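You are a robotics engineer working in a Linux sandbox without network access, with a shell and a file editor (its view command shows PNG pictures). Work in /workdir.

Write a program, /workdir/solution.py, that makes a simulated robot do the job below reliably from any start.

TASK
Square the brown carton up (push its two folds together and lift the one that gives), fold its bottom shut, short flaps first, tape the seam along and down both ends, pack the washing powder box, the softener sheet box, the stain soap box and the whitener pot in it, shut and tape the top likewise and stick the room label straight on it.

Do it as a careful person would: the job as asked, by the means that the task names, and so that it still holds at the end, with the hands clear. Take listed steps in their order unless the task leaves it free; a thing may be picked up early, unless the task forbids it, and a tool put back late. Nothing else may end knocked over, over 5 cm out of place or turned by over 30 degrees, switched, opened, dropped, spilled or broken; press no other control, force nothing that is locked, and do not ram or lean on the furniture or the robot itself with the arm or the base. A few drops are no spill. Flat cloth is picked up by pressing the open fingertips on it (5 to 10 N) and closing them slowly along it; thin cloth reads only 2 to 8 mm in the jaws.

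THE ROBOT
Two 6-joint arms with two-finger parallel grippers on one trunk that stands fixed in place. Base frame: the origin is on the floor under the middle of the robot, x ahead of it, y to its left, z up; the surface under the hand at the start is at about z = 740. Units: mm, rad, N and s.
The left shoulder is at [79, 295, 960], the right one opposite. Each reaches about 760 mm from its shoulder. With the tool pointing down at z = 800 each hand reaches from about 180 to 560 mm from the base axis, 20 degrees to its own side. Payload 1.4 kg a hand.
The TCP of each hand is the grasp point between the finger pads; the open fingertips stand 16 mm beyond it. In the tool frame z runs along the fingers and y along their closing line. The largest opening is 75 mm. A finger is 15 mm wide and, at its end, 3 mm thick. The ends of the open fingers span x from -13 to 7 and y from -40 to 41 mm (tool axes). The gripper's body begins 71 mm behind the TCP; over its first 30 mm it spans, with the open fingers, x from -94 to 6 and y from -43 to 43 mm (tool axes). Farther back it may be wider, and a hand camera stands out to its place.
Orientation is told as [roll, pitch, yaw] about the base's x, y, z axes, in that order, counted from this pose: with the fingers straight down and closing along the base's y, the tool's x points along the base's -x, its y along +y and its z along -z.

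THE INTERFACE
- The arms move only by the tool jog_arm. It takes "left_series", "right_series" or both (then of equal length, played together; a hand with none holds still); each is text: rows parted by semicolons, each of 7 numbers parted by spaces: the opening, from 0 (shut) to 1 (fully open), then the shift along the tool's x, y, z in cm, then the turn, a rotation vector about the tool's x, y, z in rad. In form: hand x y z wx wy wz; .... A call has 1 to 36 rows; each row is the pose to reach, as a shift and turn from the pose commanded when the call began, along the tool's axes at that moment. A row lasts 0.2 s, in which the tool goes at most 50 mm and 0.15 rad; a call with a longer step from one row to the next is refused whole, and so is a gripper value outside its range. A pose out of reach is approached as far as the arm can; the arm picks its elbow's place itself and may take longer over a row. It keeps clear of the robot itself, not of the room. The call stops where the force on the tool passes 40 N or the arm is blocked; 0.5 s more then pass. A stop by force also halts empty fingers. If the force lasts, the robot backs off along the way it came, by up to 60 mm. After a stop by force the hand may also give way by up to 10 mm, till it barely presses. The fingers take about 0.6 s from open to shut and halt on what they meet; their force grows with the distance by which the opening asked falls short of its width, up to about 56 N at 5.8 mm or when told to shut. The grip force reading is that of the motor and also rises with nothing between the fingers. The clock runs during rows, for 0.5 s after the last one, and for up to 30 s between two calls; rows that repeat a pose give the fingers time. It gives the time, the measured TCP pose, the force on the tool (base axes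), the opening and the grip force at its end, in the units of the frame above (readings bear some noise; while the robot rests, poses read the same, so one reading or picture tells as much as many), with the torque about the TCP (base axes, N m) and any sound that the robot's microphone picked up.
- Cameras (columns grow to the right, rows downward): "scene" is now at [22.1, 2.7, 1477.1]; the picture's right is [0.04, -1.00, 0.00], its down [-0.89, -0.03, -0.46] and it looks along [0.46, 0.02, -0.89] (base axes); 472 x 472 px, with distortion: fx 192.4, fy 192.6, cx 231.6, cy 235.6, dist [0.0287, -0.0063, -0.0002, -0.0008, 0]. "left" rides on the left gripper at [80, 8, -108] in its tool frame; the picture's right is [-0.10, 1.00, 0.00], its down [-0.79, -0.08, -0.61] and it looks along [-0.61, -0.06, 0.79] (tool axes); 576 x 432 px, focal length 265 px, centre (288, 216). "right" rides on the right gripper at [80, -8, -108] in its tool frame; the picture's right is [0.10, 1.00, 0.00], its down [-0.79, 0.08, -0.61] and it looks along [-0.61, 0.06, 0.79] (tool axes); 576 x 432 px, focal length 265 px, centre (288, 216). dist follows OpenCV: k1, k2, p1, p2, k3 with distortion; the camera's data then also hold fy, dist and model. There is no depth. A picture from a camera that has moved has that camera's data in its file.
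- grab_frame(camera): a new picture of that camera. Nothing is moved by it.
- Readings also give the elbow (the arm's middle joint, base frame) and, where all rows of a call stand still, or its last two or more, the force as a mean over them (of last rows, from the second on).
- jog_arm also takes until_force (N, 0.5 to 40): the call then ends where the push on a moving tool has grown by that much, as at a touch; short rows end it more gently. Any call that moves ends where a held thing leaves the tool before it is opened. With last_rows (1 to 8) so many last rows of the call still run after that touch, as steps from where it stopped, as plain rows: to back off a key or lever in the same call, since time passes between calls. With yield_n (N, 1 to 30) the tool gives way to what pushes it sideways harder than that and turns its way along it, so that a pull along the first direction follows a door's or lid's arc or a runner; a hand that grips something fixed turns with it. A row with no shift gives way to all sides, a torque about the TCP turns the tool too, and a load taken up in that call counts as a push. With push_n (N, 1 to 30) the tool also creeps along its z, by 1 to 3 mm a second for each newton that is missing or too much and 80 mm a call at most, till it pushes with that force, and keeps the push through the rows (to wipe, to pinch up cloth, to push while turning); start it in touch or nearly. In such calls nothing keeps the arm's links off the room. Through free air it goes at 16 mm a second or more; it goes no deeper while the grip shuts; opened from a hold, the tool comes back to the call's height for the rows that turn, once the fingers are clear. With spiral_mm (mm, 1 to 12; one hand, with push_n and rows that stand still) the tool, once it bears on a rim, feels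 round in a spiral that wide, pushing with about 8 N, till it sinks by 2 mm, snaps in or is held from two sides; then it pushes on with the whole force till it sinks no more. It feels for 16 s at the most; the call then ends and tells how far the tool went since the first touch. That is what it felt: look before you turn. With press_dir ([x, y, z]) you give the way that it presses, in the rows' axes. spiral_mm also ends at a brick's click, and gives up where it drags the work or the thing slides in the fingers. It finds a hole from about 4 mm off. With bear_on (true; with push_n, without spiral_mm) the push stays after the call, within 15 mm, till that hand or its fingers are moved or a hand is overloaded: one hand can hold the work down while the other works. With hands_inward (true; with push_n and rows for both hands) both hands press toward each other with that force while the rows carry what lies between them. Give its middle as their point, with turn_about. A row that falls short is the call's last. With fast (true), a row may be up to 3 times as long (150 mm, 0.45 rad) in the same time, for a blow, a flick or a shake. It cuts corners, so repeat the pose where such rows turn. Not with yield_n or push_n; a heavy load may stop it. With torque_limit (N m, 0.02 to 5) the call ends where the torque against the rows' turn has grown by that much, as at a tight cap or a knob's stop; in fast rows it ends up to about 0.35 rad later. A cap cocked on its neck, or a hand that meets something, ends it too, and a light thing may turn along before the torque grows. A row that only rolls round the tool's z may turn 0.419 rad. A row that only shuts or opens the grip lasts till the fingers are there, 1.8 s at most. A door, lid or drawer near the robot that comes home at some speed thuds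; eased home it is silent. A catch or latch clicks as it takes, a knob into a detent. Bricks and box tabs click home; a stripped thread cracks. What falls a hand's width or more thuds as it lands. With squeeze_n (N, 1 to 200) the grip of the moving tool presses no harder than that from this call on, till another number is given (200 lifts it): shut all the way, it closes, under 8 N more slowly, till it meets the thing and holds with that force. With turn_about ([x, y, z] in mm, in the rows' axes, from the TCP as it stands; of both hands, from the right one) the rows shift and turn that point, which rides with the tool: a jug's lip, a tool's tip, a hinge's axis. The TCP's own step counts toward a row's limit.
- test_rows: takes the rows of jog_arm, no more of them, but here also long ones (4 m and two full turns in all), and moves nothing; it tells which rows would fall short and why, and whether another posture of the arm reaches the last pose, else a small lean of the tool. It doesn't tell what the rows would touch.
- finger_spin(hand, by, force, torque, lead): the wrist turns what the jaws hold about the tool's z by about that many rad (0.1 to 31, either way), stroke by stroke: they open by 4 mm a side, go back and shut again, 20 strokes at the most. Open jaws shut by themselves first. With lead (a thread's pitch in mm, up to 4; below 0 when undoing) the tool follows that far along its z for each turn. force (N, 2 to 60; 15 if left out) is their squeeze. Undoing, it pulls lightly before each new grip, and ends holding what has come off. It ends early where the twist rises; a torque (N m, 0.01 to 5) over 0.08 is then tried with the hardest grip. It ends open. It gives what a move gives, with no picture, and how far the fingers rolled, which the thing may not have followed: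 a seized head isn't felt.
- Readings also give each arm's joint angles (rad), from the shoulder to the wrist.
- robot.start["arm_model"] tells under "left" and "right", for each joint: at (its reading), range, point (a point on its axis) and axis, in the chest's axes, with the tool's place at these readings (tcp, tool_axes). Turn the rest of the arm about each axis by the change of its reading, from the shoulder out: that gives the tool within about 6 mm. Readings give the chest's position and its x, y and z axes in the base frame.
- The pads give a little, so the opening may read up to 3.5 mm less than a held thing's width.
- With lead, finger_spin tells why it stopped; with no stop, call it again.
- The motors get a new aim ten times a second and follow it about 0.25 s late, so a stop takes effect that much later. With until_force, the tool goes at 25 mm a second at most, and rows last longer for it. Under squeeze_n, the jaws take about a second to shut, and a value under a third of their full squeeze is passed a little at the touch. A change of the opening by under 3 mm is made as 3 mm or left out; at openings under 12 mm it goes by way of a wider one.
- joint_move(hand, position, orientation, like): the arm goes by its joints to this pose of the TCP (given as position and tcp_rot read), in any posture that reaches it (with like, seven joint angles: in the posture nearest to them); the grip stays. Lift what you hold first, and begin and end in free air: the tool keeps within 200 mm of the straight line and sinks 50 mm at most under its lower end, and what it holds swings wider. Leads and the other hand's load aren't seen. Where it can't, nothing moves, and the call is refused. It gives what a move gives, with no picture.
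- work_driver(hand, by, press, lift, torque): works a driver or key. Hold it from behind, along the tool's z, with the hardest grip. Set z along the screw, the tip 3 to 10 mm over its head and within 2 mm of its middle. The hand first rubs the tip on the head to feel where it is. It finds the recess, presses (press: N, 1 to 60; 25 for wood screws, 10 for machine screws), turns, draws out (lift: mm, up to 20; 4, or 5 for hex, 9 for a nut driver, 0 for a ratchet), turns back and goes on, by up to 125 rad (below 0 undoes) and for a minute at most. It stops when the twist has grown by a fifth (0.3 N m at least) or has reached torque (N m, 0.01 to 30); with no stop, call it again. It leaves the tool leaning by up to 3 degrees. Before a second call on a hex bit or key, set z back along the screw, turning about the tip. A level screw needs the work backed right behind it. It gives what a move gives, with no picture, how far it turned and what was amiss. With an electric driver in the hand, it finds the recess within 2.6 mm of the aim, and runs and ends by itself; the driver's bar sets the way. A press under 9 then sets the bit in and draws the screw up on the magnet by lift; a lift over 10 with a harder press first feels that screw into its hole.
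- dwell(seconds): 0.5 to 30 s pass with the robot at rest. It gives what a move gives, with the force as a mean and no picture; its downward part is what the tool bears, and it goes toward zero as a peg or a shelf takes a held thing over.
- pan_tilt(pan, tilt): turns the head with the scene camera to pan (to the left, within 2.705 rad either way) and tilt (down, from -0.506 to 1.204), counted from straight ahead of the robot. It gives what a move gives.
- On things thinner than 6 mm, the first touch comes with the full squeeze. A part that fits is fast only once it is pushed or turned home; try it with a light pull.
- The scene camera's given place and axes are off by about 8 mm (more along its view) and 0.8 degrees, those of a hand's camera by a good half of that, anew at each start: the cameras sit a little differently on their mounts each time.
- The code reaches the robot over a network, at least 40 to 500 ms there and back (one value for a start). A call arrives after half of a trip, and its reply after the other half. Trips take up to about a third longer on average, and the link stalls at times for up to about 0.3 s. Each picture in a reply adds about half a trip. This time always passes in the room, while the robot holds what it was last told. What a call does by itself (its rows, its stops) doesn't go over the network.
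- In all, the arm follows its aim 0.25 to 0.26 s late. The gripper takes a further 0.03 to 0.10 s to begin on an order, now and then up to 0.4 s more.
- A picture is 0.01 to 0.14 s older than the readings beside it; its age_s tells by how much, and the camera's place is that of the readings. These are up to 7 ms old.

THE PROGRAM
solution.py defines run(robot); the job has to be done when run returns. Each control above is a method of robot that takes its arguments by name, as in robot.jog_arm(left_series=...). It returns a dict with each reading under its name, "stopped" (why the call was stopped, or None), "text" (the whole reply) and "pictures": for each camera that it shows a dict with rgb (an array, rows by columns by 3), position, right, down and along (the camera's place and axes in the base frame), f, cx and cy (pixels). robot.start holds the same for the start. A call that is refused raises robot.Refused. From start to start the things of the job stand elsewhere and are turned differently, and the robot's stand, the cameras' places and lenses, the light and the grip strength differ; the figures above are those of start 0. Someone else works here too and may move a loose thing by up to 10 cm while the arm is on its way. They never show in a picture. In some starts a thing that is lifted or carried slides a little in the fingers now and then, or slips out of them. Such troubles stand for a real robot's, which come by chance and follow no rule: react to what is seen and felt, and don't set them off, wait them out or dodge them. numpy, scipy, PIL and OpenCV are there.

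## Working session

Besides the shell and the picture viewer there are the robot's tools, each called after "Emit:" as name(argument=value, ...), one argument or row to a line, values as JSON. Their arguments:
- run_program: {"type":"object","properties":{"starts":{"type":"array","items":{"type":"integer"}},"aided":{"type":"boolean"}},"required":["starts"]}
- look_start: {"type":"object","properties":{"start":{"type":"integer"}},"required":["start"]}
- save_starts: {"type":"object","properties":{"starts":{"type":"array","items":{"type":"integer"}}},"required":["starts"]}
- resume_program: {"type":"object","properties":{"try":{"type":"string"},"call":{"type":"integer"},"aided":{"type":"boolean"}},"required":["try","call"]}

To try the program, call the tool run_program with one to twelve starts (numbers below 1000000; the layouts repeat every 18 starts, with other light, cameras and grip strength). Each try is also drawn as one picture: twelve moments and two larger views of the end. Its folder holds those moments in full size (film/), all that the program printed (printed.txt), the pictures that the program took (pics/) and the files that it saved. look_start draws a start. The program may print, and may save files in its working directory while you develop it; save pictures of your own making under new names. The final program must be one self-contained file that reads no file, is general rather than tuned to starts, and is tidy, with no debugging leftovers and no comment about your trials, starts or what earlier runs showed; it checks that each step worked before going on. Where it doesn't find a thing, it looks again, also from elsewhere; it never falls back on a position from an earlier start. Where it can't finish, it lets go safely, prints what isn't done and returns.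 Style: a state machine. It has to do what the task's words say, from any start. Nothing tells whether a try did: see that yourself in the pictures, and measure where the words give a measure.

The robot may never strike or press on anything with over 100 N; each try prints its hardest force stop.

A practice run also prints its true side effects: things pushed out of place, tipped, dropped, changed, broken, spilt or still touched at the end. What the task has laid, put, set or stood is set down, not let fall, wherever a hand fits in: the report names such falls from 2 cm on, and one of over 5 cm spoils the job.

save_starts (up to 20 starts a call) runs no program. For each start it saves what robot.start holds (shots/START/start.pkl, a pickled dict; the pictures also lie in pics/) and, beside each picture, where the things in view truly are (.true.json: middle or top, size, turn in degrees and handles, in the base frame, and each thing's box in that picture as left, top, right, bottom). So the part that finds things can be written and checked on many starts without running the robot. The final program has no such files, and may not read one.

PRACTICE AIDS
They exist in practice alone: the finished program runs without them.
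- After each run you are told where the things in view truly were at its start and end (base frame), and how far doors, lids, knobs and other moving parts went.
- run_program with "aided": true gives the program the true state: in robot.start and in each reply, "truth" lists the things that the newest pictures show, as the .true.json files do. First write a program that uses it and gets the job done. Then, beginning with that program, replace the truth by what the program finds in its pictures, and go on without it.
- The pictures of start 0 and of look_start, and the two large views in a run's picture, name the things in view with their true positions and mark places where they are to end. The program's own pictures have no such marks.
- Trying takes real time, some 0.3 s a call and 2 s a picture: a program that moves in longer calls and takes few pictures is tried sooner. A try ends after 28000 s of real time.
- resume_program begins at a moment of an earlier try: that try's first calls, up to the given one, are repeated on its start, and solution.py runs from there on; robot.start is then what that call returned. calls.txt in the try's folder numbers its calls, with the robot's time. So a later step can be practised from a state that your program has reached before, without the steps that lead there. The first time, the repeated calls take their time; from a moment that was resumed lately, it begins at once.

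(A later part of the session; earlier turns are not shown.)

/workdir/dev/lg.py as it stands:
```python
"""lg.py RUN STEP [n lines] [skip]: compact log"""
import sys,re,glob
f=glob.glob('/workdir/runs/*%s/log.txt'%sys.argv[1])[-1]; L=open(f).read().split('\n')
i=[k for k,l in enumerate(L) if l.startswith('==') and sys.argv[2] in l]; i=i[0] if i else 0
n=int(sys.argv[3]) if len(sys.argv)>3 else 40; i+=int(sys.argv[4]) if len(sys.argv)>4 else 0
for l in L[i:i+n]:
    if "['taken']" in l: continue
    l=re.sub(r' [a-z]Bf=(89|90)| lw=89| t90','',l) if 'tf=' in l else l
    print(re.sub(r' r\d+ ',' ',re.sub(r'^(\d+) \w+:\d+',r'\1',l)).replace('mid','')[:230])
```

View /workdir/runs/120_start16/film.png

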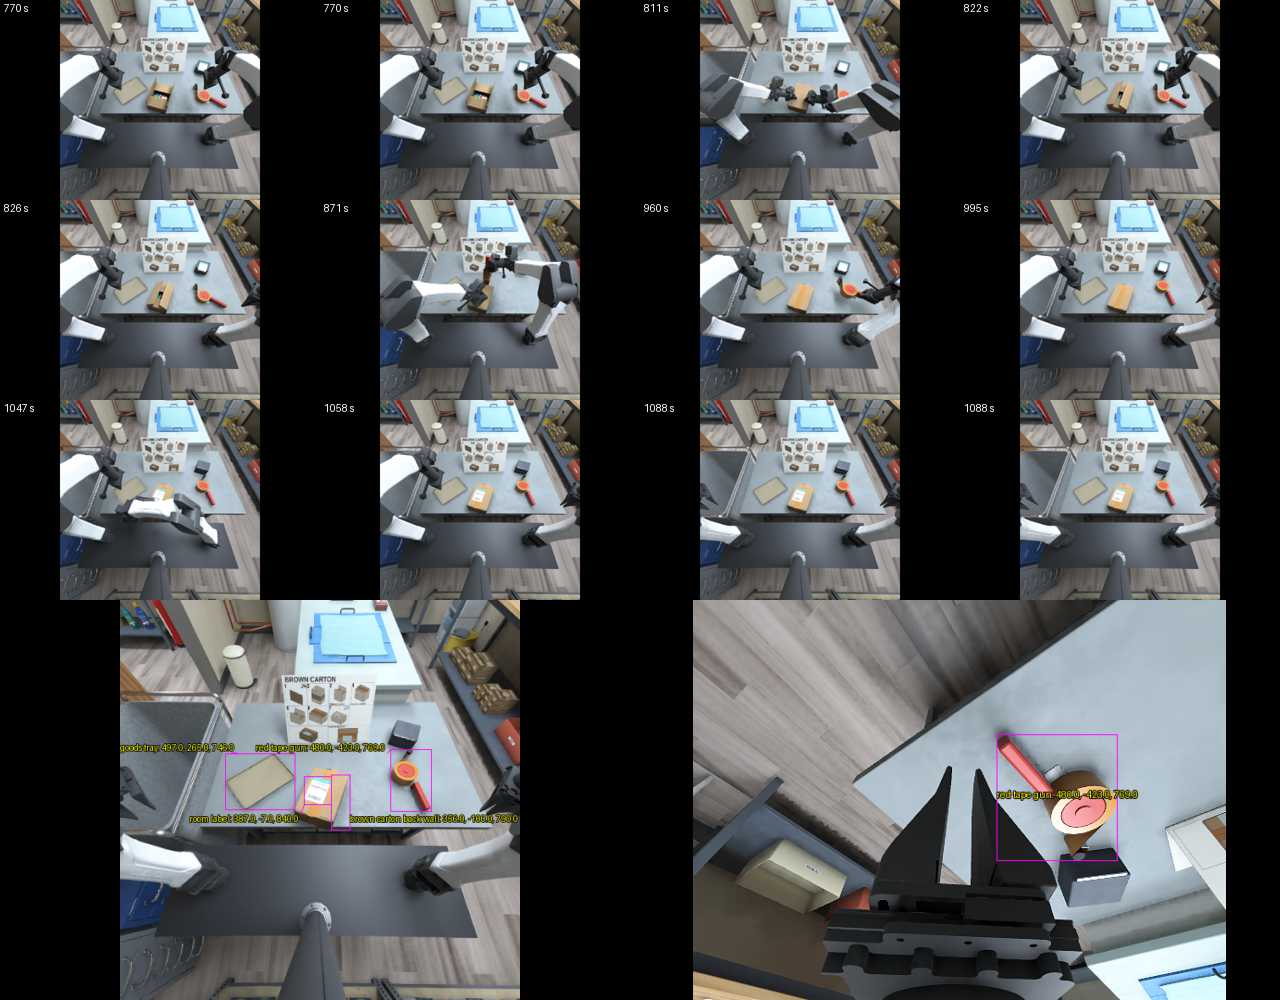

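```bash
cd /workdir && python dev/lg.py 120_start16 tape_far_end 170 | cut -c1-190 | sed 's/ lw=87//; s/ btf=90 ftf=90//; s/ ltf=90//; s/ rtf=91//; s/(38[0-9],-2[0-9],790) y-19//' | grep -v "heard: rip'" | awk 'NR<12 || (NR>24 && NR<52) || NR>66'; ls runs/120_start16/pics | grep png | tail -12 | tr '\n' ' '
```

```text
== 478 tape_far_end clock 839
480 G[66,-4,66] b73 roll-1 f[0,-1,2] true[49,0,63]  btf=53 ftf=51 ltf=88
   fit see_hold:1505 [-2.8  0.8  0.6 -0.9  2.1 -0.4] 157 / 233  btf=53 ftf=51 ltf=88
482 l[318,0,919] e[-3,3,-5] w73 F7  btf=53 ftf=51 ltf=88
483 l[315,4,882] e[-6,7,-7] w73 F3  btf=53 ftf=51 ltf=88
484 l[319,-2,870] e[-5,6,-8] w68 F6  btf=61 ftf=57 ltf=88
485 l[320,0,852] e[-5,9,-11] w53 F9  btf=78 ftf=75 ltf=89
486 l[318,2,839] e[-7,13,-9] w46 F20  btf=90 ftf=89
487 l[318,1,839] e[-8,16,-9] w46 F18  btf=90 ftf=89
488 G[146,-8,-28] b85 roll-3 f[0,0,2] true[130,-9,-32]  btf=90 ftf=89
489 G[142,-3,-48] b87 roll-2 f[0,1,0] true[125,-4,-51]  btf=90 ftf=89
502 G[105,-1,26] b75 roll-2 f[0,0,0] true[98,-3,21] (380,-27,790) y-20 btf=90 ftf=89
503 G[101,-1,21] b75 roll-2 f[0,1,0] true[93,-3,16] (380,-27,790) y-20 btf=90 ftf=89
504 G[96,-4,12] b77 roll-2 f[1,2,-3] true[89,-4,8] (380,-27,790) y-20
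505 G[96,-3,11] b77 roll-2 f[0,2,-9] true[90,-3,8] (380,-27,790) y-20
506 G[86,8,13] b75 roll-1 f[-1,0,-8] true[78,7,8] (380,-27,790) y-20
507 G[78,6,12] b74 roll-1 f[-1,-1,-7] true[73,5,7] (380,-27,790) y-20
508 l[320,-7,876] e[-1,-3,-3] w46 F5 (380,-27,790) y-20
509 l[319,184,894] e[-1,-2,5] w46 F5 (380,-27,790) y-20
511 G[55,1,12] b72 roll-1 f[-1,-1,-7] true[50,1,8] (380,-27,790) y-20
512 G[34,0,13] b68 roll-1 f[-1,0,-8] true[28,-2,8] (380,-27,790) y-20
513 G[13,1,14] b64 roll-1 f[0,0,-8] true[9,-2,8] (380,-27,790) y-20
514 G[-9,2,14] b59 roll-1 f[-1,-1,-8] true[-13,0,8] (380,-27,790) y-20
515 G[-28,4,15] b54 roll0 f[-2,-2,-6] true[-34,0,6] (380,-27,790) y-20
516 G[-38,0,16] b52 roll-0 f[-2,-2,-6] true[-43,-4,8] (380,-27,790) y-20
517 G[-31,0,22] b51 roll0 f[2,3,-4] true[-35,-4,12] (380,-27,790) y-20
518 G[-4,1,17] b57 roll-1 f[-2,-2,2] true[-9,6,7] (380,-27,790) y-20
519 G[-9,2,18] b58 roll-1 f[-2,-2,2] true[-14,7,8] (380,-27,790) y-20
520 G[-13,2,16] b58 roll-1 f[1,2,-4] true[-20,8,7] (380,-27,790) y-20
521 G[-11,5,15] b58 roll0 f[0,-1,-8] true[-16,11,7] (380,-27,790) y-20
522 G[-39,2,15] b54 roll0 f[0,0,-9] true[-45,9,7] (380,-27,790) y-20
523 G[-41,1,16] b51 roll0 f[-1,-1,-8] true[-45,7,7] (380,-27,790) y-20
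524 G[-47,0,17] b48 roll0 f[-1,0,-9] true[-50,6,7] (380,-27,790) y-20
525 G[-59,1,17] b46 roll0 f[-3,-3,-6] true[-62,6,8] (380,-27,790) y-20
526 G[-62,0,17] b45 roll0 f[-4,-3,-6] true[-65,3,8] (380,-27,790) y-20
   fit see_carto:1275 [-2.  -4.3 -0.5  0. ] 52 / 66 (380,-27,790) y-20
   seen [382.8 -30.2 792. ] yaw -19.7 corner 90.0 [90,90,90,90] 
528 l[446,-51,893] e[-3,2,-1] w1 F11 (380,-27,790) y-20
543 G[-128,0,-38] b37 roll-1 f[8,0,0] true[-129,5,-41] l[437,-45,835] e[-11,9,-9] w1 F17 (381,-27,790) y-20
544 G[-130,3,-43] b37 roll-0 f[9,1,1] true[-130,9,-46] l[437,-45,835] e[-11,9,-9] w1 F17 (381,-27,790) y-20
545 G[-128,4,-51] b37 roll1 f[7,-1,1] true[-131,10,-53] l[437,-45,835] e[-11,9,-9] w1 F18 (381,-27,790) y-20
546 G[-128,3,-50] b40 roll1 f[8,-1,0] true[-130,9,-52] l[437,-45,835] e[-11,9,-9] w1 F17 (381,-27,790) y-20
547 G[-128,3,-48] b45 roll1 f[8,-1,-1] true[-129,7,-51] l[437,-45,835] e[-12,9,-9] w1 F17 (381,-27,790) y-20
  # 548 ['heard: snap']
548 G[-127,2,-50] b49 roll1 f[10,2,-3] true[-132,7,-53] l[437,-45,835] e[-12,9,-9] w1 F17 (381,-27,790) y-20
549 G[-132,4,-52] b50 roll-1 f[0,-2,1] true[-137,4,-59] l[442,-47,838] e[-7,7,-6] w1 F12 (381,-27,790) y-20
550 G[-142,11,56] b65 roll1 f[0,-1,-1] true[-149,13,50] (381,-27,790) y-20
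551 l[451,-55,902] e[2,-1,-2] w1 F4 (381,-27,790) y-20
== 552 lay_gun_down clock 944
554 G[220,-266,9] b44 roll-87 f[0,0,1] true[234,-252,18] (381,-27,790) y-20
555 G[219,-265,-63] b55 roll-88 f[1,1,0] true[233,-249,-52] (381,-27,790) y-20
556 G[217,-266,-83] b67 roll-88 f[1,1,-2] true[232,-250,-72] (381,-27,790) y-20
557 r[366,-467,745] e[-7,9,1] w60 F6 (381,-27,790) y-20
558 r[375,-475,844] e[2,1,0] w60 F4 (381,-27,790) y-20
== 558 return_gun clock 966
560 r[358,-503,831] e[-1,-1,0] w75 F3 (381,-27,790) y-20
   fit see_gun:1445 [ 389.7 -428.2   53.8] 164 / 239 (381,-27,790) y-20
562 r[353,-498,780] e[-6,1,-1] w60 F3 (381,-27,790) y-20
563 r[355,-499,757] e[-3,1,0] w60 F3 (381,-27,790) y-20
564 r[361,-501,758] e[0,-1,2] w60 F8 (381,-27,790) y-20
565 r[359,-501,755] e[0,-1,1] w60 F4 (381,-27,790) y-20
566 r[357,-500,754] e[-2,-1,0] w22 F6 (381,-27,790) y-20
567 r[406,-460,755] e[-1,-4,1] w22 F9 (381,-27,790) y-20
568 r[406,-459,755] e[-1,-2,0] w22 F9 (381,-27,790) y-20
569 r[407,-459,757] e[1,0,2] w60 F9 (381,-27,790) y-20
570 r[405,-458,850] e[-1,0,-5] w60 F3 (381,-27,790) y-20
== 570 take_label clock 990
   fit see_label:1992 [ 730.8 -449.7  -22.3] 11 / 12 (381,-27,790) y-20 t90 room l[721,-442,815] y-113 t0 [814,816]
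573 r[660,-418,891] e[-1,4,1] w50 F3 (381,-27,790) y-20 t90 room l[721,-442,815] y-113 t0 [814,816]
   fit take_labe:2009 [ 719.3 -452.7  -24.4    5.4] 49 / 57 (381,-27,790) y-20 t90 room l[721,-442,815] y-113 t0 [814,816]
575 r[644,-421,829] e[-3,-1,-2] w50 F3 (381,-27,790) y-20 t90 room l[721,-442,815] y-113 t0 [814,816]
576 r[655,-423,825] e[0,1,4] w50 F9 (381,-27,790) y-20 t90 room l[721,-442,815] y-113 t0 [814,816]
577 r[669,-430,825] e[0,0,7] w50 F10 (381,-27,790) y-20 t90 room l[721,-442,815] y-113 t0 [814,816]
578 r[683,-435,822] e[0,1,6] w50 F11 (381,-27,790) y-20 t90 room l[721,-442,815] y-113 t0 [814,816]
579 r[685,-435,826] e[3,1,11] w0 F10 (381,-27,790) y-20 t90 room l[723,-443,823] y-113 t0 [815,831]
580 r[673,-434,895] e[0,-2,-11] w0 F10 (381,-27,790) y-20 t90 room l[702,-439,865] y-114 t41 [831,900]
== 581 stick_label clock 1011
582 r[374,1,945] e[-3,2,0] w0 F2 (381,-27,790) y-20 t90 room l[395,-6,911] y-110 t43 [875,948]
583 r[374,1,926] e[-3,2,1] w0 F3 (381,-27,790) y-20 t90 room l[395,-6,891] y-110 t44 [854,928]
584 r[377,-2,920] e[-2,0,-4] w0 F2 (381,-27,790) y-20 t90 room l[399,-11,886] y-109 t43 [849,923]
585 r[378,0,916] e[-2,1,2] w0 F3 (381,-27,790) y-20 t90 room l[400,-9,883] y-109 t42 [847,919]
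586 r[377,-1,902] e[1,-1,2] w0 F3 (381,-27,790) y-20 t90 room l[402,-12,872] y-110 t37 [839,905]
587 r[367,3,886] e[0,-1,2] w0 F3 (381,-27,790) y-20 t90 room l[397,-10,864] y-110 t26 [839,889]
588 r[361,5,871] e[1,-2,0] w0 F3 (381,-27,790) y-20 t90 room l[393,-9,856] y-110 t16 [839,873]
589 r[357,7,860] e[4,-2,3] w0 F4 (380,-27,790) y-20 t90 room l[391,-8,851] y-110 t3 [839,862]
590 r[355,7,855] e[7,-3,11] w0 F5 (379,-27,790) y-20 t90 room l[389,-8,848] y-110 t2 [839,857]
592 l[413,-11,891] e[1,2,1] w1 F9 (379,-27,790) y-20 t90 room l[389,-7,848] y-110 t2 [839,857]
594 l[409,-10,852] e[-3,3,-3] w1 F3 (379,-27,790) y-20 t90 room l[389,-7,848] y-110 t2 [839,857]
595 l[410,-8,840] e[-4,8,-2] w1 F14 (379,-27,790) y-20 t90 room l[389,-7,848] y-110 t0 [839,857]
597 r[356,7,853] e[5,-2,3] w14 F7 (379,-27,790) y-20 t90 room l[388,-7,844] y-110 t0 [839,849]
599 r[321,20,864] e[5,-1,8] w14 F10 (379,-27,790) y-20 t90 room l[387,-7,840] y-110 t0 [839,840]
601 l[415,-13,895] e[3,0,5] w1 F4 (379,-27,790) y-20 t90 room l[387,-7,840] y-110 t0 [839,840]
603 r[315,25,932] e[4,2,2] w14 F2 (379,-27,790) y-20 t90 room l[387,-7,840] y-110 t0 [839,840]
== 606 press_label clock 1058
607 l[388,-4,898] e[-3,2,-2] w44 F13 (379,-27,790) y-20 t90 room l[387,-7,840] y-110 t0 [839,840]
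608 l[389,-5,859] e[-3,1,-3] w44 F2 (379,-27,790) y-20 t90 room l[387,-7,840] y-110 t0 [839,840]
609 l[387,-1,839] e[-6,5,-3] w44 F12 (379,-27,790) y-20 t90 room l[387,-7,840] y-110 t0 [839,840]
610 l[390,-3,855] e[-1,2,-7] w44 F4 (379,-27,790) y-20 t90 room l[387,-7,840] y-110 t0 [839,840]
611 l[413,-12,863] e[0,1,1] w44 F13 (379,-27,790) y-20 t90 room l[387,-7,840] y-110 t0 [839,840]
612 l[405,-7,838] e[-7,7,-2] w44 F9 (379,-27,790) y-20 t90 room l[387,-7,840] y-110 t0 [839,840]
613 l[410,-12,859] e[-3,1,-3] w44 F3 (379,-27,790) y-20 t90 room l[387,-7,840] y-110 t0 [839,840]
614 l[430,-24,862] e[-3,-3,0] w44 F15 (379,-27,790) y-20 t90 room l[387,-7,840] y-110 t0 [839,840]
615 l[426,-16,837] e[-9,2,-3] w44 F16 (379,-27,790) y-20 t90 room l[387,-7,840] y-110 t0 [839,840]
616 l[430,-24,856] e[-3,-4,-6] w44 F3 (379,-27,790) y-20 t90 room l[387,-7,840] y-110 t0 [839,840]
617 l[365,7,858] e[-6,5,-4] w44 F8 (379,-27,790) y-20 t90 room l[387,-7,840] y-110 t0 [839,840]
618 l[368,4,839] e[-6,6,-3] w44 F9 (379,-27,790) y-20 t90 room l[387,-7,840] y-110 t0 [839,840]
619 l[369,3,854] e[-2,1,-8] w44 F4 (379,-27,790) y-20 t90 room l[387,-7,840] y-110 t0 [839,840]
620 l[348,12,857] e[-2,2,-5] w44 F10 (379,-27,790) y-20 t90 room l[387,-7,840] y-110 t0 [839,840]
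621 l[345,14,838] e[-6,7,-5] w44 F10 (379,-27,790) y-20 t90 room l[387,-7,840] y-110 t0 [839,840]
622 l[350,10,857] e[0,1,-5] w44 F3 (379,-27,790) y-20 t90 room l[387,-7,840] y-110 t0 [839,840]
623 l[356,5,912] e[6,-4,2] w44 F2 (379,-27,790) y-20 t90 room l[387,-7,840] y-110 t0 [839,840]

579_scene.png 614_right.png 625_scene.png 627_right.png 634_right.png 644_right.png 646_left.png 649_left.png 651_left.png 653_left.png 660_scene.png 680_scene.png 
```

```bash
cd /workdir && wc -c src/*.py && cat src/a_core.py src/c_rig.py
```

```text
 10963 src/a_core.py
 18380 src/b_see.py
 11534 src/c_rig.py
 26741 src/d_job.py
 13511 src/e_tape.py
  4326 src/f_turn.py
  9463 src/g_pack.py
  4367 src/h_label.py
   987 src/y_recover.py
   101 src/z_run.py
100373 total
"""Square, fold, tape, pack, shut, tape and label a carton with two arms.

Lengths are in mm, forces in N, joint angles in rad and all other angles in degrees.
"""
import copy
import itertools
from collections import Counter
from dataclasses import dataclass, field, replace

import cv2
import numpy as np
from scipy.ndimage import gaussian_filter1d, map_coordinates


class Trouble(Exception):
    """A step did not do what it should."""


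# ---------------------------------------------------------------- geometry

def vec(*values):
    return np.array(values, float)


def unit(v):
    return np.asarray(v, float) / np.linalg.norm(v)


def norm(v):
    return float(np.linalg.norm(v))


def ramp(value, start, end):
    """0 up to start, 1 from end on, linear between."""
    return min(1.0, max(0.0, (value - start) / (end - start)))


def wrap(degrees, period=360):
    return (degrees + period / 2) % period - period / 2


def cos(degrees):
    return np.cos(np.radians(degrees))


def sin(degrees):
    return np.sin(np.radians(degrees))


def heading(v):
    return float(np.degrees(np.arctan2(v[1], v[0])))


def rx(a):
    c, s = cos(a), sin(a)
    return np.array([[1, 0, 0], [0, c, -s], [0, s, c]])


def ry(a):
    c, s = cos(a), sin(a)
    return np.array([[c, 0, s], [0, 1, 0], [-s, 0, c]])


def rz(a):
    c, s = cos(a), sin(a)
    return np.array([[c, -s, 0], [s, c, 0], [0, 0, 1]])


def from_rotvec(w):
    return cv2.Rodrigues(np.asarray(w, float))[0]


def to_rotvec(R):
    return cv2.Rodrigues(np.ascontiguousarray(R))[0].ravel()


def frame(z, x):
    """Axes with the given z and an x as near to the given one as can be."""
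    z = unit(z)
    x = unit(x - z * (x @ z))
    return np.column_stack([x, np.cross(z, x), z])


def grid(*axes):
    return np.array(list(itertools.product(*axes)), float)


EX, EY, UP = np.eye(3)
LEVEL = np.eye(3)
DOWN = np.diag([-1.0, 1.0, -1.0])
TABLE = 740.0


def tool(roll=0, pitch=0, yaw=0):
    return rz(yaw) @ ry(pitch) @ rx(roll) @ DOWN


def pointing(azimuth, dip, roll=0):
    """Tool axes with the fingers towards azimuth and dip below level; roll 0 has the camera below."""
    return rz(azimuth) @ ry(dip - 90) @ DOWN @ rz(roll)


# ---------------------------------------------------------------- arms

JOINT_LOW = vec(-2.58, -1.535, 0.035, -1.535, 0.035, -2.059)
JOINT_HIGH = vec(3.019, 2.059, 3.054, 1.535, 3.106, 2.059)
STIFFNESS = vec(80, 80, 80, 11, 11, 11)
FRICTION = vec(7, 17, 18, 18, 17, 19) / 1000
PLAY = vec(3, 1, 0, 0, 2, 2.7) / 1000
UPPER_ARM, FOREARM, FOREARM_RISE, WRIST_DROP = 264, 245, 60, 74
WRIST_TO_TCP = vec(44, 0, 166.3)
TIP = vec(0, 0, 16)
OPEN, CLOSED, PINCH = 75.0, 1.5, 0.0


def finger(gap, side=1):
    """The end of one finger's pad in the tool frame."""
    return vec(0, side * gap / 2, 16)


def chain(side, q):
    """The joints' places and axes, the TCP and the tool's axes at joint angles q."""
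    a = np.degrees(q)
    swing = rz(-side * a[0])
    base = vec(60, 300 * side, 960)
    shoulder = base + 20 * swing[:, 0]
    elbow = shoulder + swing @ ry(a[1]) @ vec(0, 0, UPPER_ARM)
    fore = elbow + swing @ ry(a[1] + a[2] - 90) @ vec(FOREARM, 0, FOREARM_RISE)
    link = swing @ ry(a[1] + a[2] + a[3] - 180)
    wrist = fore - WRIST_DROP * link[:, 2]
    hand = link @ rx(side * (a[4] - 90))
    R = hand @ rz(side * a[5]) @ DOWN
    places = np.array([base, shoulder, elbow, fore, wrist, wrist])
    axes = np.array([-side * UP, swing[:, 1], swing[:, 1], swing[:, 1], side * link[:, 0], side * hand[:, 2]])
    return places, axes, wrist + R @ WRIST_TO_TCP, R


def joints_for(side, p, R):
    """Joint angles for a tool pose, and how far they stay from their limits."""
    wrist = p - R @ WRIST_TO_TCP - vec(60, 300 * side, 960)
    swing = heading(wrist)
    local = rz(-swing) @ R
    tilt = np.arcsin(np.clip(local[1, 2], -1, 1))
    pitch = np.arctan2(-local[0, 2], -local[2, 2])
    rest = (ry(np.degrees(pitch)) @ rx(np.degrees(tilt))).T @ local @ DOWN
    out = np.hypot(wrist[0], wrist[1]) - 20 + WRIST_DROP * np.sin(pitch)
    up = wrist[2] + WRIST_DROP * np.cos(pitch)
    span, lower = np.hypot(out, up), np.hypot(FOREARM, FOREARM_RISE)
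    bend = np.arccos(np.clip((span ** 2 - UPPER_ARM ** 2 - lower ** 2) / (2 * UPPER_ARM * lower), -1, 1))
    shoulder = np.arctan2(out, up) - np.arctan2(lower * np.sin(bend), UPPER_ARM + lower * np.cos(bend))
    elbow = bend - np.arctan2(FOREARM, FOREARM_RISE)
    q = vec(-side * np.radians(swing), shoulder, elbow + np.pi / 2, pitch - shoulder - elbow + np.pi / 2,
            side * tilt + np.pi / 2, side * np.arctan2(rest[1, 0], rest[0, 0]))
    return q, min((q - JOINT_LOW).min(), (JOINT_HIGH - q).min(), (UPPER_ARM + lower - span) / 60)


@dataclass
class Aim:
    """A pose of the TCP, an opening (None keeps it) and the force and torque that the hand exerts."""
    p: np.ndarray
    R: np.ndarray
    gap: float = None
    load: np.ndarray = field(default_factory=lambda: np.zeros(6))

    def at(self, point):
        return self.p + self.R @ point

    def shifted(self, by, **changes):
        return replace(self, p=self.p + by, **changes)

    def slack(self, **changes):
        return replace(self, load=np.zeros(6), **changes)

    def carry(self, local):
        """A pose that is given in this one's frame."""
        return Aim(self.at(local.p), self.R @ local.R, local.gap)

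    def inverse(self):
        return Aim(-self.p @ self.R, self.R.T)

    def towards(self, other, t, gliding=False):
        R = self.R @ from_rotvec(to_rotvec(self.R.T @ other.R) * t)
        gap = self.gap + (other.gap - self.gap) * t if gliding else other.gap
        return Aim(self.p + (other.p - self.p) * t, R, gap, self.load + (other.load - self.load) * t)


def put(place, R, gap=None, force=(0, 0, 0), point=TIP):
    """The aim that has a point of the tool at a place, pushing there with a force."""
    lever = R @ point
    return Aim(place - lever, R, gap, np.r_[force, np.cross(lever / 1000, force)])


class Arm:
    """One arm: its calibration, and the commands that make its soft joints go where they should."""

    def __init__(self, name, side, reading):
        self.name, self.side = name, side
        self.offset, self.mount = np.zeros(6), np.zeros(6)
        self.friction = FRICTION.copy()
        self.way = np.zeros(6)
        self.extra = np.zeros(3)
        self.carry()
        self.read(reading)
        self.start_afresh(self.width)

    def carry(self, points=np.zeros((0, 3)), weight=0.0, weight_at=np.zeros(3), work_point=None):
        """Note what the hand holds, in the tool's frame."""
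        self.carried, self.weight, self.weight_at, self.work_point = points, weight, weight_at, work_point

    def read(self, reading):
        self.q = np.delete(reading[self.name + '_joint angles'], 2)
        self.told = vec(*reading[self.name + '_position']), vec(*reading[self.name + '_tcp_rot'])
        self.width = reading[self.name + '_grip_width']
        self.force = vec(*reading[self.name + '_wrist_force'])

    def start_afresh(self, gap):
        """Take the pose that is read as the one that is commanded."""
        self.sent = self.told[0], tool(*np.degrees(self.told[1]))
        self.aim = replace(self.now(), gap=gap)
        self.turned_at = self.q + self.offset

    def now(self):
        _, _, p, R = chain(self.side, self.q + self.offset - PLAY * self.way)
        return Aim(p, R, self.width)

    def command(self, aim):
        """The pose to ask for so that the hand truly gets to the aim, against load and friction."""
        q = joints_for(self.side, aim.p, aim.R)[0]
        places, axes, _, _ = chain(self.side, q)
        moments = (np.cross(aim.p - places, aim.load[:3]) / 1000 + aim.load[3:]
                   + np.cross(aim.at(self.weight_at) - places, self.weight * UP) / 1000)
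        q = q + (axes * moments).sum(1) / STIFFNESS
        gone = q - self.turned_at
        moved = (gone * self.way > 0) | (np.abs(gone) > 0.003)
        self.way = np.where(moved, np.sign(gone), self.way)
        self.turned_at = np.where(moved, q, self.turned_at)
        q = q - self.offset + (0.9 * self.friction + PLAY) * self.way
        return chain(self.side, np.clip(q, JOINT_LOW + 0.005, JOINT_HIGH - 0.005))[2:]

    def camera(self):
        return vec(80, 8 * self.side, -108)

    def hand_parts(self, aim):
        """Convex sets of points that enclose the fingers, the body, the wrist and the camera."""
        half = (self.width if aim.gap is None else aim.gap) / 2
        parts = [FINGER * (1, s, 1) + (0, s * half, 0) for s in (1, -1)]
        parts += [BODY, WRIST, CAMERA_BOX + self.camera()]
        if len(self.carried):
            parts.append(self.carried)
        return [aim.p + part @ aim.R.T for part in parts]

    def link_balls(self, aim):
        q = joints_for(self.side, aim.p, aim.R)[0]
        places = chain(self.side, q)[0]
        return np.vstack([np.column_stack([np.linspace(places[i], places[i + 1], 7), np.full(7, radius)])
                          for i, radius in ((1, 42), (2, 36), (3, 36))])

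    def balls(self, aim):
        """The arm as balls: x, y, z and radius. The part at the shoulder is left out."""
        hand = np.vstack(self.hand_parts(aim))
        return np.vstack([self.link_balls(aim)[3:], np.column_stack([hand, np.zeros(len(hand))])])

    def room(self, aim, blocks):
        """How freely the arm holds an aim: the least of its clearances and joint margins, in mm."""
        balls = self.balls(aim)
        gaps = [(block.distance(balls[:, :3]) - balls[:, 3]).min() for block in blocks]
        return min([150 * joints_for(self.side, aim.p, aim.R)[1]] + gaps)


FINGER = np.array([(x, y, z) for z in (16, 5, -12, -30, -55, -71) for k in [min(1, (16 - z) / 71)]
                   for x in (7, -3 - 27 * k, -13 - 52 * k) for y in (0, 3 + 22 * k)])
BODY = grid((-94, -44, 6), (-43, 0, 43), (-101, -86, -71))
WRIST = np.array([(-44 + 33 * cos(a), 33 * sin(a), z) for a in range(0, 360, 45) for z in (-120, -145, -170, -195)])
CAMERA_BOX = np.vstack([grid((-15, 15), (-15, 15), (-28, 0)) @ ry(-38).T, [(-25, 0, -10), (-50, 0, -17)]])


@dataclass
class Block:
    """A box that the arms keep away from."""
    centre: np.ndarray
    R: np.ndarray
    half: np.ndarray

    @staticmethod
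    def between(low, high):
        low, high = vec(*low), vec(*high)
        return Block((low + high) / 2, LEVEL, (high - low) / 2)

    def distance(self, points):
        d = np.abs((points - self.centre) @ self.R) - self.half
        return np.linalg.norm(np.maximum(d, 0), axis=1) + np.minimum(d.max(1), 0)


PLATFORM = Block.between((-300, -430, 600), (152, 430, 892))
MAST = Block.between((-85, -35, 890), (5, 35, 1600))
TABLE_TOP = Block.between((0, -900, 600), (1200, 900, TABLE))
LOW_THINGS = Block.between((0, -900, 600), (1200, 900, TABLE + 75))


def ball_gap(a, b):
    return (np.linalg.norm(a[:, None, :3] - b[None, :, :3], axis=2) - a[:, None, 3] - b[None, :, 3]).min()


# ---------------------------------------------------------------- the robot

ROW_SHIFT, ROW_TURN, ROWS_PER_CALL = 48.0, 0.145, 36
HEAD_TILT = 1.1
ARM_MARGIN = 35


class Rig:
    """Moves both arms in true coordinates and takes pictures with the true camera poses."""

    def __init__(self, robot):
        self.robot = robot
        self.left, self.right = Arm('left', 1, robot.start), Arm('right', -1, robot.start)
        self.arms = {'left': self.left, 'right': self.right}
        self.scene_error = np.zeros(6)
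        self.whites = {}
        self.fixed = [PLATFORM, MAST]
        self.heard = Counter()
        self.unsure = set()
        self.settings = {}

    def call(self, control, **arguments):
        try:
            reply = getattr(self.robot, control)(**arguments)
        except self.robot.Refused as refusal:
            raise Trouble(f'{control} was refused: {refusal}')
        if 'left_position' in reply:
            for arm in self.arms.values():
                arm.read(reply)
        for line in reply['text'].split('\n'):
            if line.startswith('heard'):
                self.heard.update(line.replace(',', ' ').split()[1:])
        return reply

    def wait(self, seconds):
        self.call('dwell', seconds=seconds)

    def move(self, pace=40, rows=1, hold=1, gliding=False, **aims):
        """Go straight from aim to aim, by at most pace mm a row and in at least so many rows for each.

        The jaws go to their new opening at once or, gliding, along with the hand.
        """
        aims = {name: way if isinstance(way, list) else [way] for name, way in aims.items()}
        last = {name: self.arms[name].aim for name in aims}
        for name in aims:
            self.arms[name].extra = np.zeros(3)
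        steps = []
        for targets in zip(*aims.values()):
            targets = {name: replace(aim, gap=last[name].gap) if aim.gap is None else aim
                       for name, aim in zip(aims, targets)}
            count = max([rows] + [int(np.ceil(max(norm(aim.p - last[name].p) / pace,
                                                  norm(to_rotvec(last[name].R.T @ aim.R)) / 0.12)))
                                  for name, aim in targets.items()])
            steps += [{name: last[name].towards(aim, (k + 1) / count, gliding) for name, aim in targets.items()}
                      for k in range(count)]
            last = targets
        self.play(steps + steps[-1:] * hold)

    def play(self, steps):
        """Send steps, each a dict of aims, as rows."""
        for step in steps:
            for name, aim in step.items():
                if joints_for(self.arms[name].side, aim.p, aim.R)[1] < -0.12:
                    raise Trouble(f'the {name} hand cannot reach {np.round(aim.p)}')
        for _ in range(8):
            steps = self.send(steps)
            if not steps:
                return
        raise Trouble('the arms keep stopping')

    def send(self, steps):
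        """Play steps and give back those that are left after a harmless stop."""
        arms = [self.arms[name] for name in steps[0]]
        rows, last = [], [Aim(*arm.sent) for arm in arms]
        for index, step in enumerate(steps):
            poses = [Aim(*arm.command(step[arm.name]), step[arm.name].gap) for arm in arms]
            count = int(max(max(norm(b.p - a.p) / ROW_SHIFT, norm(to_rotvec(a.R.T @ b.R)) / ROW_TURN)
                            for a, b in zip(last, poses))) + 1
            rows += [(index, [a.towards(b, (k + 1) / count) for a, b in zip(last, poses)]) for k in range(count)]
            last = poses
        for first in range(0, len(rows), ROWS_PER_CALL):
            part = rows[first:first + ROWS_PER_CALL]
            series = {}
            for i, arm in enumerate(arms):
                p, R = arm.sent
                series[arm.name + '_series'] = '; '.join(
                    ' '.join(f'{value:.5f}' for value in (min(1, poses[i].gap / OPEN), *((poses[i].p - p) @ R / 10),
                                                          *to_rotvec(R.T @ poses[i].R))) for _, poses in part)
            reply = self.call('jog_arm', **series, **self.settings)
            self.settings = {}
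            for arm, pose in zip(arms, part[-1][1]):
                arm.sent, arm.aim = (pose.p, pose.R), steps[part[-1][0]][arm.name]
            if 'out of reach' in reply['text']:
                self.unsure.update(arm.name for arm in arms)
            if reply['stopped']:
                for arm in arms:
                    arm.start_afresh(arm.aim.gap)
                    self.unsure.add(arm.name)
                if 'left the tool' not in reply['text']:
                    raise Trouble(f'the arm was stopped: {reply["stopped"]}')
                row = int(reply['text'].split('stopped in row ')[1].split()[0].strip(':;,'))
                return steps[part[min(row, len(part)) - 1][0]:]
        return []

    def grip(self, arm, force=200):
        """Shut a hand where it is, with no more than that force from now on."""
        self.settings = dict(squeeze_n=force)
        self.move(rows=6, **{arm.name: replace(arm.aim, gap=PINCH)})

    def track(self, point=TIP, rows=2, pressing=False, **aims):
        """Go to aims, making up for the distance by which a point of each hand has lagged; gives the worst lag.

        A hand that is pressing lags along its force for a good reason.
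        """
        extras = {name: self.arms[name].extra for name in aims}
        self.move(rows=rows, hold=0, gliding=True, **{name: aim.shifted(extras[name]) for name, aim in aims.items()})
        worst = 0
        for name, aim in aims.items():
            arm, force = self.arms[name], aim.load[:3]
            spot = point if arm.work_point is None else arm.work_point
            lag = aim.at(spot) - arm.now().at(spot)
            if pressing and force.any():
                lag -= unit(force) * (lag @ unit(force))
            arm.extra = np.clip(extras[name] + 0.6 * lag, -30, 30)
            worst = max(worst, norm(lag))
        return worst

    def follow(self, repeats=0, point=TIP, rows=2, pressing=False, patience=0, **aims):
        """Track aims one after another. Where the hands lag, the last one is repeated, and with patience any."""
        stations = list(zip(*aims.values()))
        for targets in stations:
            last = targets is stations[-1] and repeats
            for _ in range(1 + (repeats if last else patience)):
                lag = self.track(point, rows, pressing, **dict(zip(aims, targets)))
                if lag > 32:
                    raise Trouble('something is in the way of a hand')
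                if lag < (3 if last else 8):
                    break

    def resync(self, arm):
        """Make sure which pose the robot takes as commanded."""
        self.call('joint_move', hand=arm.name, position=arm.told[0].tolist(), orientation=arm.told[1].tolist(),
                  like=np.insert(arm.q, 2, 0).tolist())
        self.unsure.discard(arm.name)

    def route(self, arm, stations, count):
        """Aims along straight lines in joint angles."""
        angles = np.array([joints_for(arm.side, aim.p, aim.R)[0] for aim in stations])
        way = np.r_[0, np.cumsum(np.abs(np.diff(angles, axis=0) * (2.5, 2.5, 2, 1, 1, 1)).max(1) + 1e-6)]
        count = count or max(2, int(way[-1] / 0.11) + 1)
        return [Aim(*chain(arm.side, vec(*(np.interp(s, way, column) for column in angles.T)))[2:], stations[-1].gap)
                for s in np.linspace(0, way[-1], count + 1)[1:]]

    def plan(self, goals, blocks):
        """Routes that keep clear of the blocks and of the other arm, and by how much they fall short of that."""
        blocks = self.fixed + blocks
        starts = {name: arm.aim.slack() for name, arm in self.arms.items()}

        def rooms(step):
            poses = {**starts, **step}
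            apart = ball_gap(*(self.arms[name].balls(poses[name]) for name in poses)) - ARM_MARGIN
            return [apart] + [self.arms[name].room(aim, blocks) for name, aim in step.items()]

        needed = np.minimum(25, np.minimum(rooms({name: starts[name] for name in goals}), rooms(goals)) - 4)
        best = None
        for rise, fall, aside in ((0, 0, 0), (70, 0, 0), (0, 70, 0), (70, 70, 0), (60, 60, 110), (140, 140, 0),
                                  (120, 120, 200), (0, 120, 200), (120, 0, 200)):
            stations = {}
            for name, goal in goals.items():
                out = EY * self.arms[name].side * aside
                stations[name] = [starts[name], starts[name].shifted(UP * rise + out * (rise > 0)),
                                  goal.shifted(UP * fall + out * (fall > 0)), goal]
            count = max(len(self.route(self.arms[name], way, 0)) for name, way in stations.items())
            routes = {name: self.route(self.arms[name], way, count) for name, way in stations.items()}
            spare = min((rooms(dict(zip(routes, step))) - needed).min() for step in zip(*routes.values()))
            if best is None or spare > best[0]:
                best = spare, routes
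            if spare >= 0:
                break
        return best

    def travel(self, blocks, **goals):
        """Bring hands through free air to their goals."""
        for name in self.unsure & set(goals):
            arm = self.arms[name]
            arm.start_afresh(arm.aim.gap)
            self.resync(arm)
        spare, routes = self.plan(goals, blocks)
        if spare < -12 and len(goals) > 1:
            for name in sorted(goals, key=lambda n: -self.plan({n: goals[n]}, blocks)[0]):
                self.travel(blocks, **{name: goals[name]})
        elif spare < -20:
            raise Trouble(f'no free way for the {list(goals)[0]} hand')
        else:
            self.move(pace=45, **routes)

    def snap(self, camera):
        """A picture as the robot gives it, with the robot's own parts marked."""
        view = View(self.call('grab_frame', camera=camera)['pictures'][camera])
        if camera == 'scene':
            seen = view.nudged(self.scene_error)
        else:
            arm = self.arms[camera]
            _, _, p, R = chain(arm.side, arm.q)
            view.angles = arm.q - PLAY * arm.way
            view.mounted = (view.position - p) @ R, R.T @ view.axes
            seen = self.hand_view(arm, view, arm.offset, arm.mount)
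        solids = [grid(np.linspace(-100, 150, 6), np.linspace(-425, 425, 30), (860, 890))]
        for arm in self.arms.values():
            now = arm.now()
            solids += arm.hand_parts(now)[:4 if arm.name == camera else 5]
            for link in arm.link_balls(now).reshape(3, 7, 4)[:0 if arm.name == camera else 3]:
                solids.append((link[:, None, :3] + link[:, None, 3:] * grid(*[(-0.8, 0.8)] * 3)).reshape(-1, 3))
        seen.hide(solids, 2 if camera == 'scene' else 6)
        seen.white = self.whites.get(camera, seen.white)
        return seen

    @staticmethod
    def hand_view(arm, view, offset, mount):
        _, _, p, R = chain(arm.side, view.angles + offset)
        return view.posed(p + R @ view.mounted[0], R @ view.mounted[1]).nudged(mount)

    @staticmethod
    def looking(arm, target, R, distance, angle=17):
        """The aim that shows a target to the hand's camera, clear of the fingers."""
        return put(target, R, OPEN, point=arm.camera() + distance * vec(-sin(angle), 0, cos(angle)))

    def parked(self, name):
        side = self.arms[name].side
        return Aim(vec(230, 480 * side, 1000), tool(0, 0, 40 * side))
```

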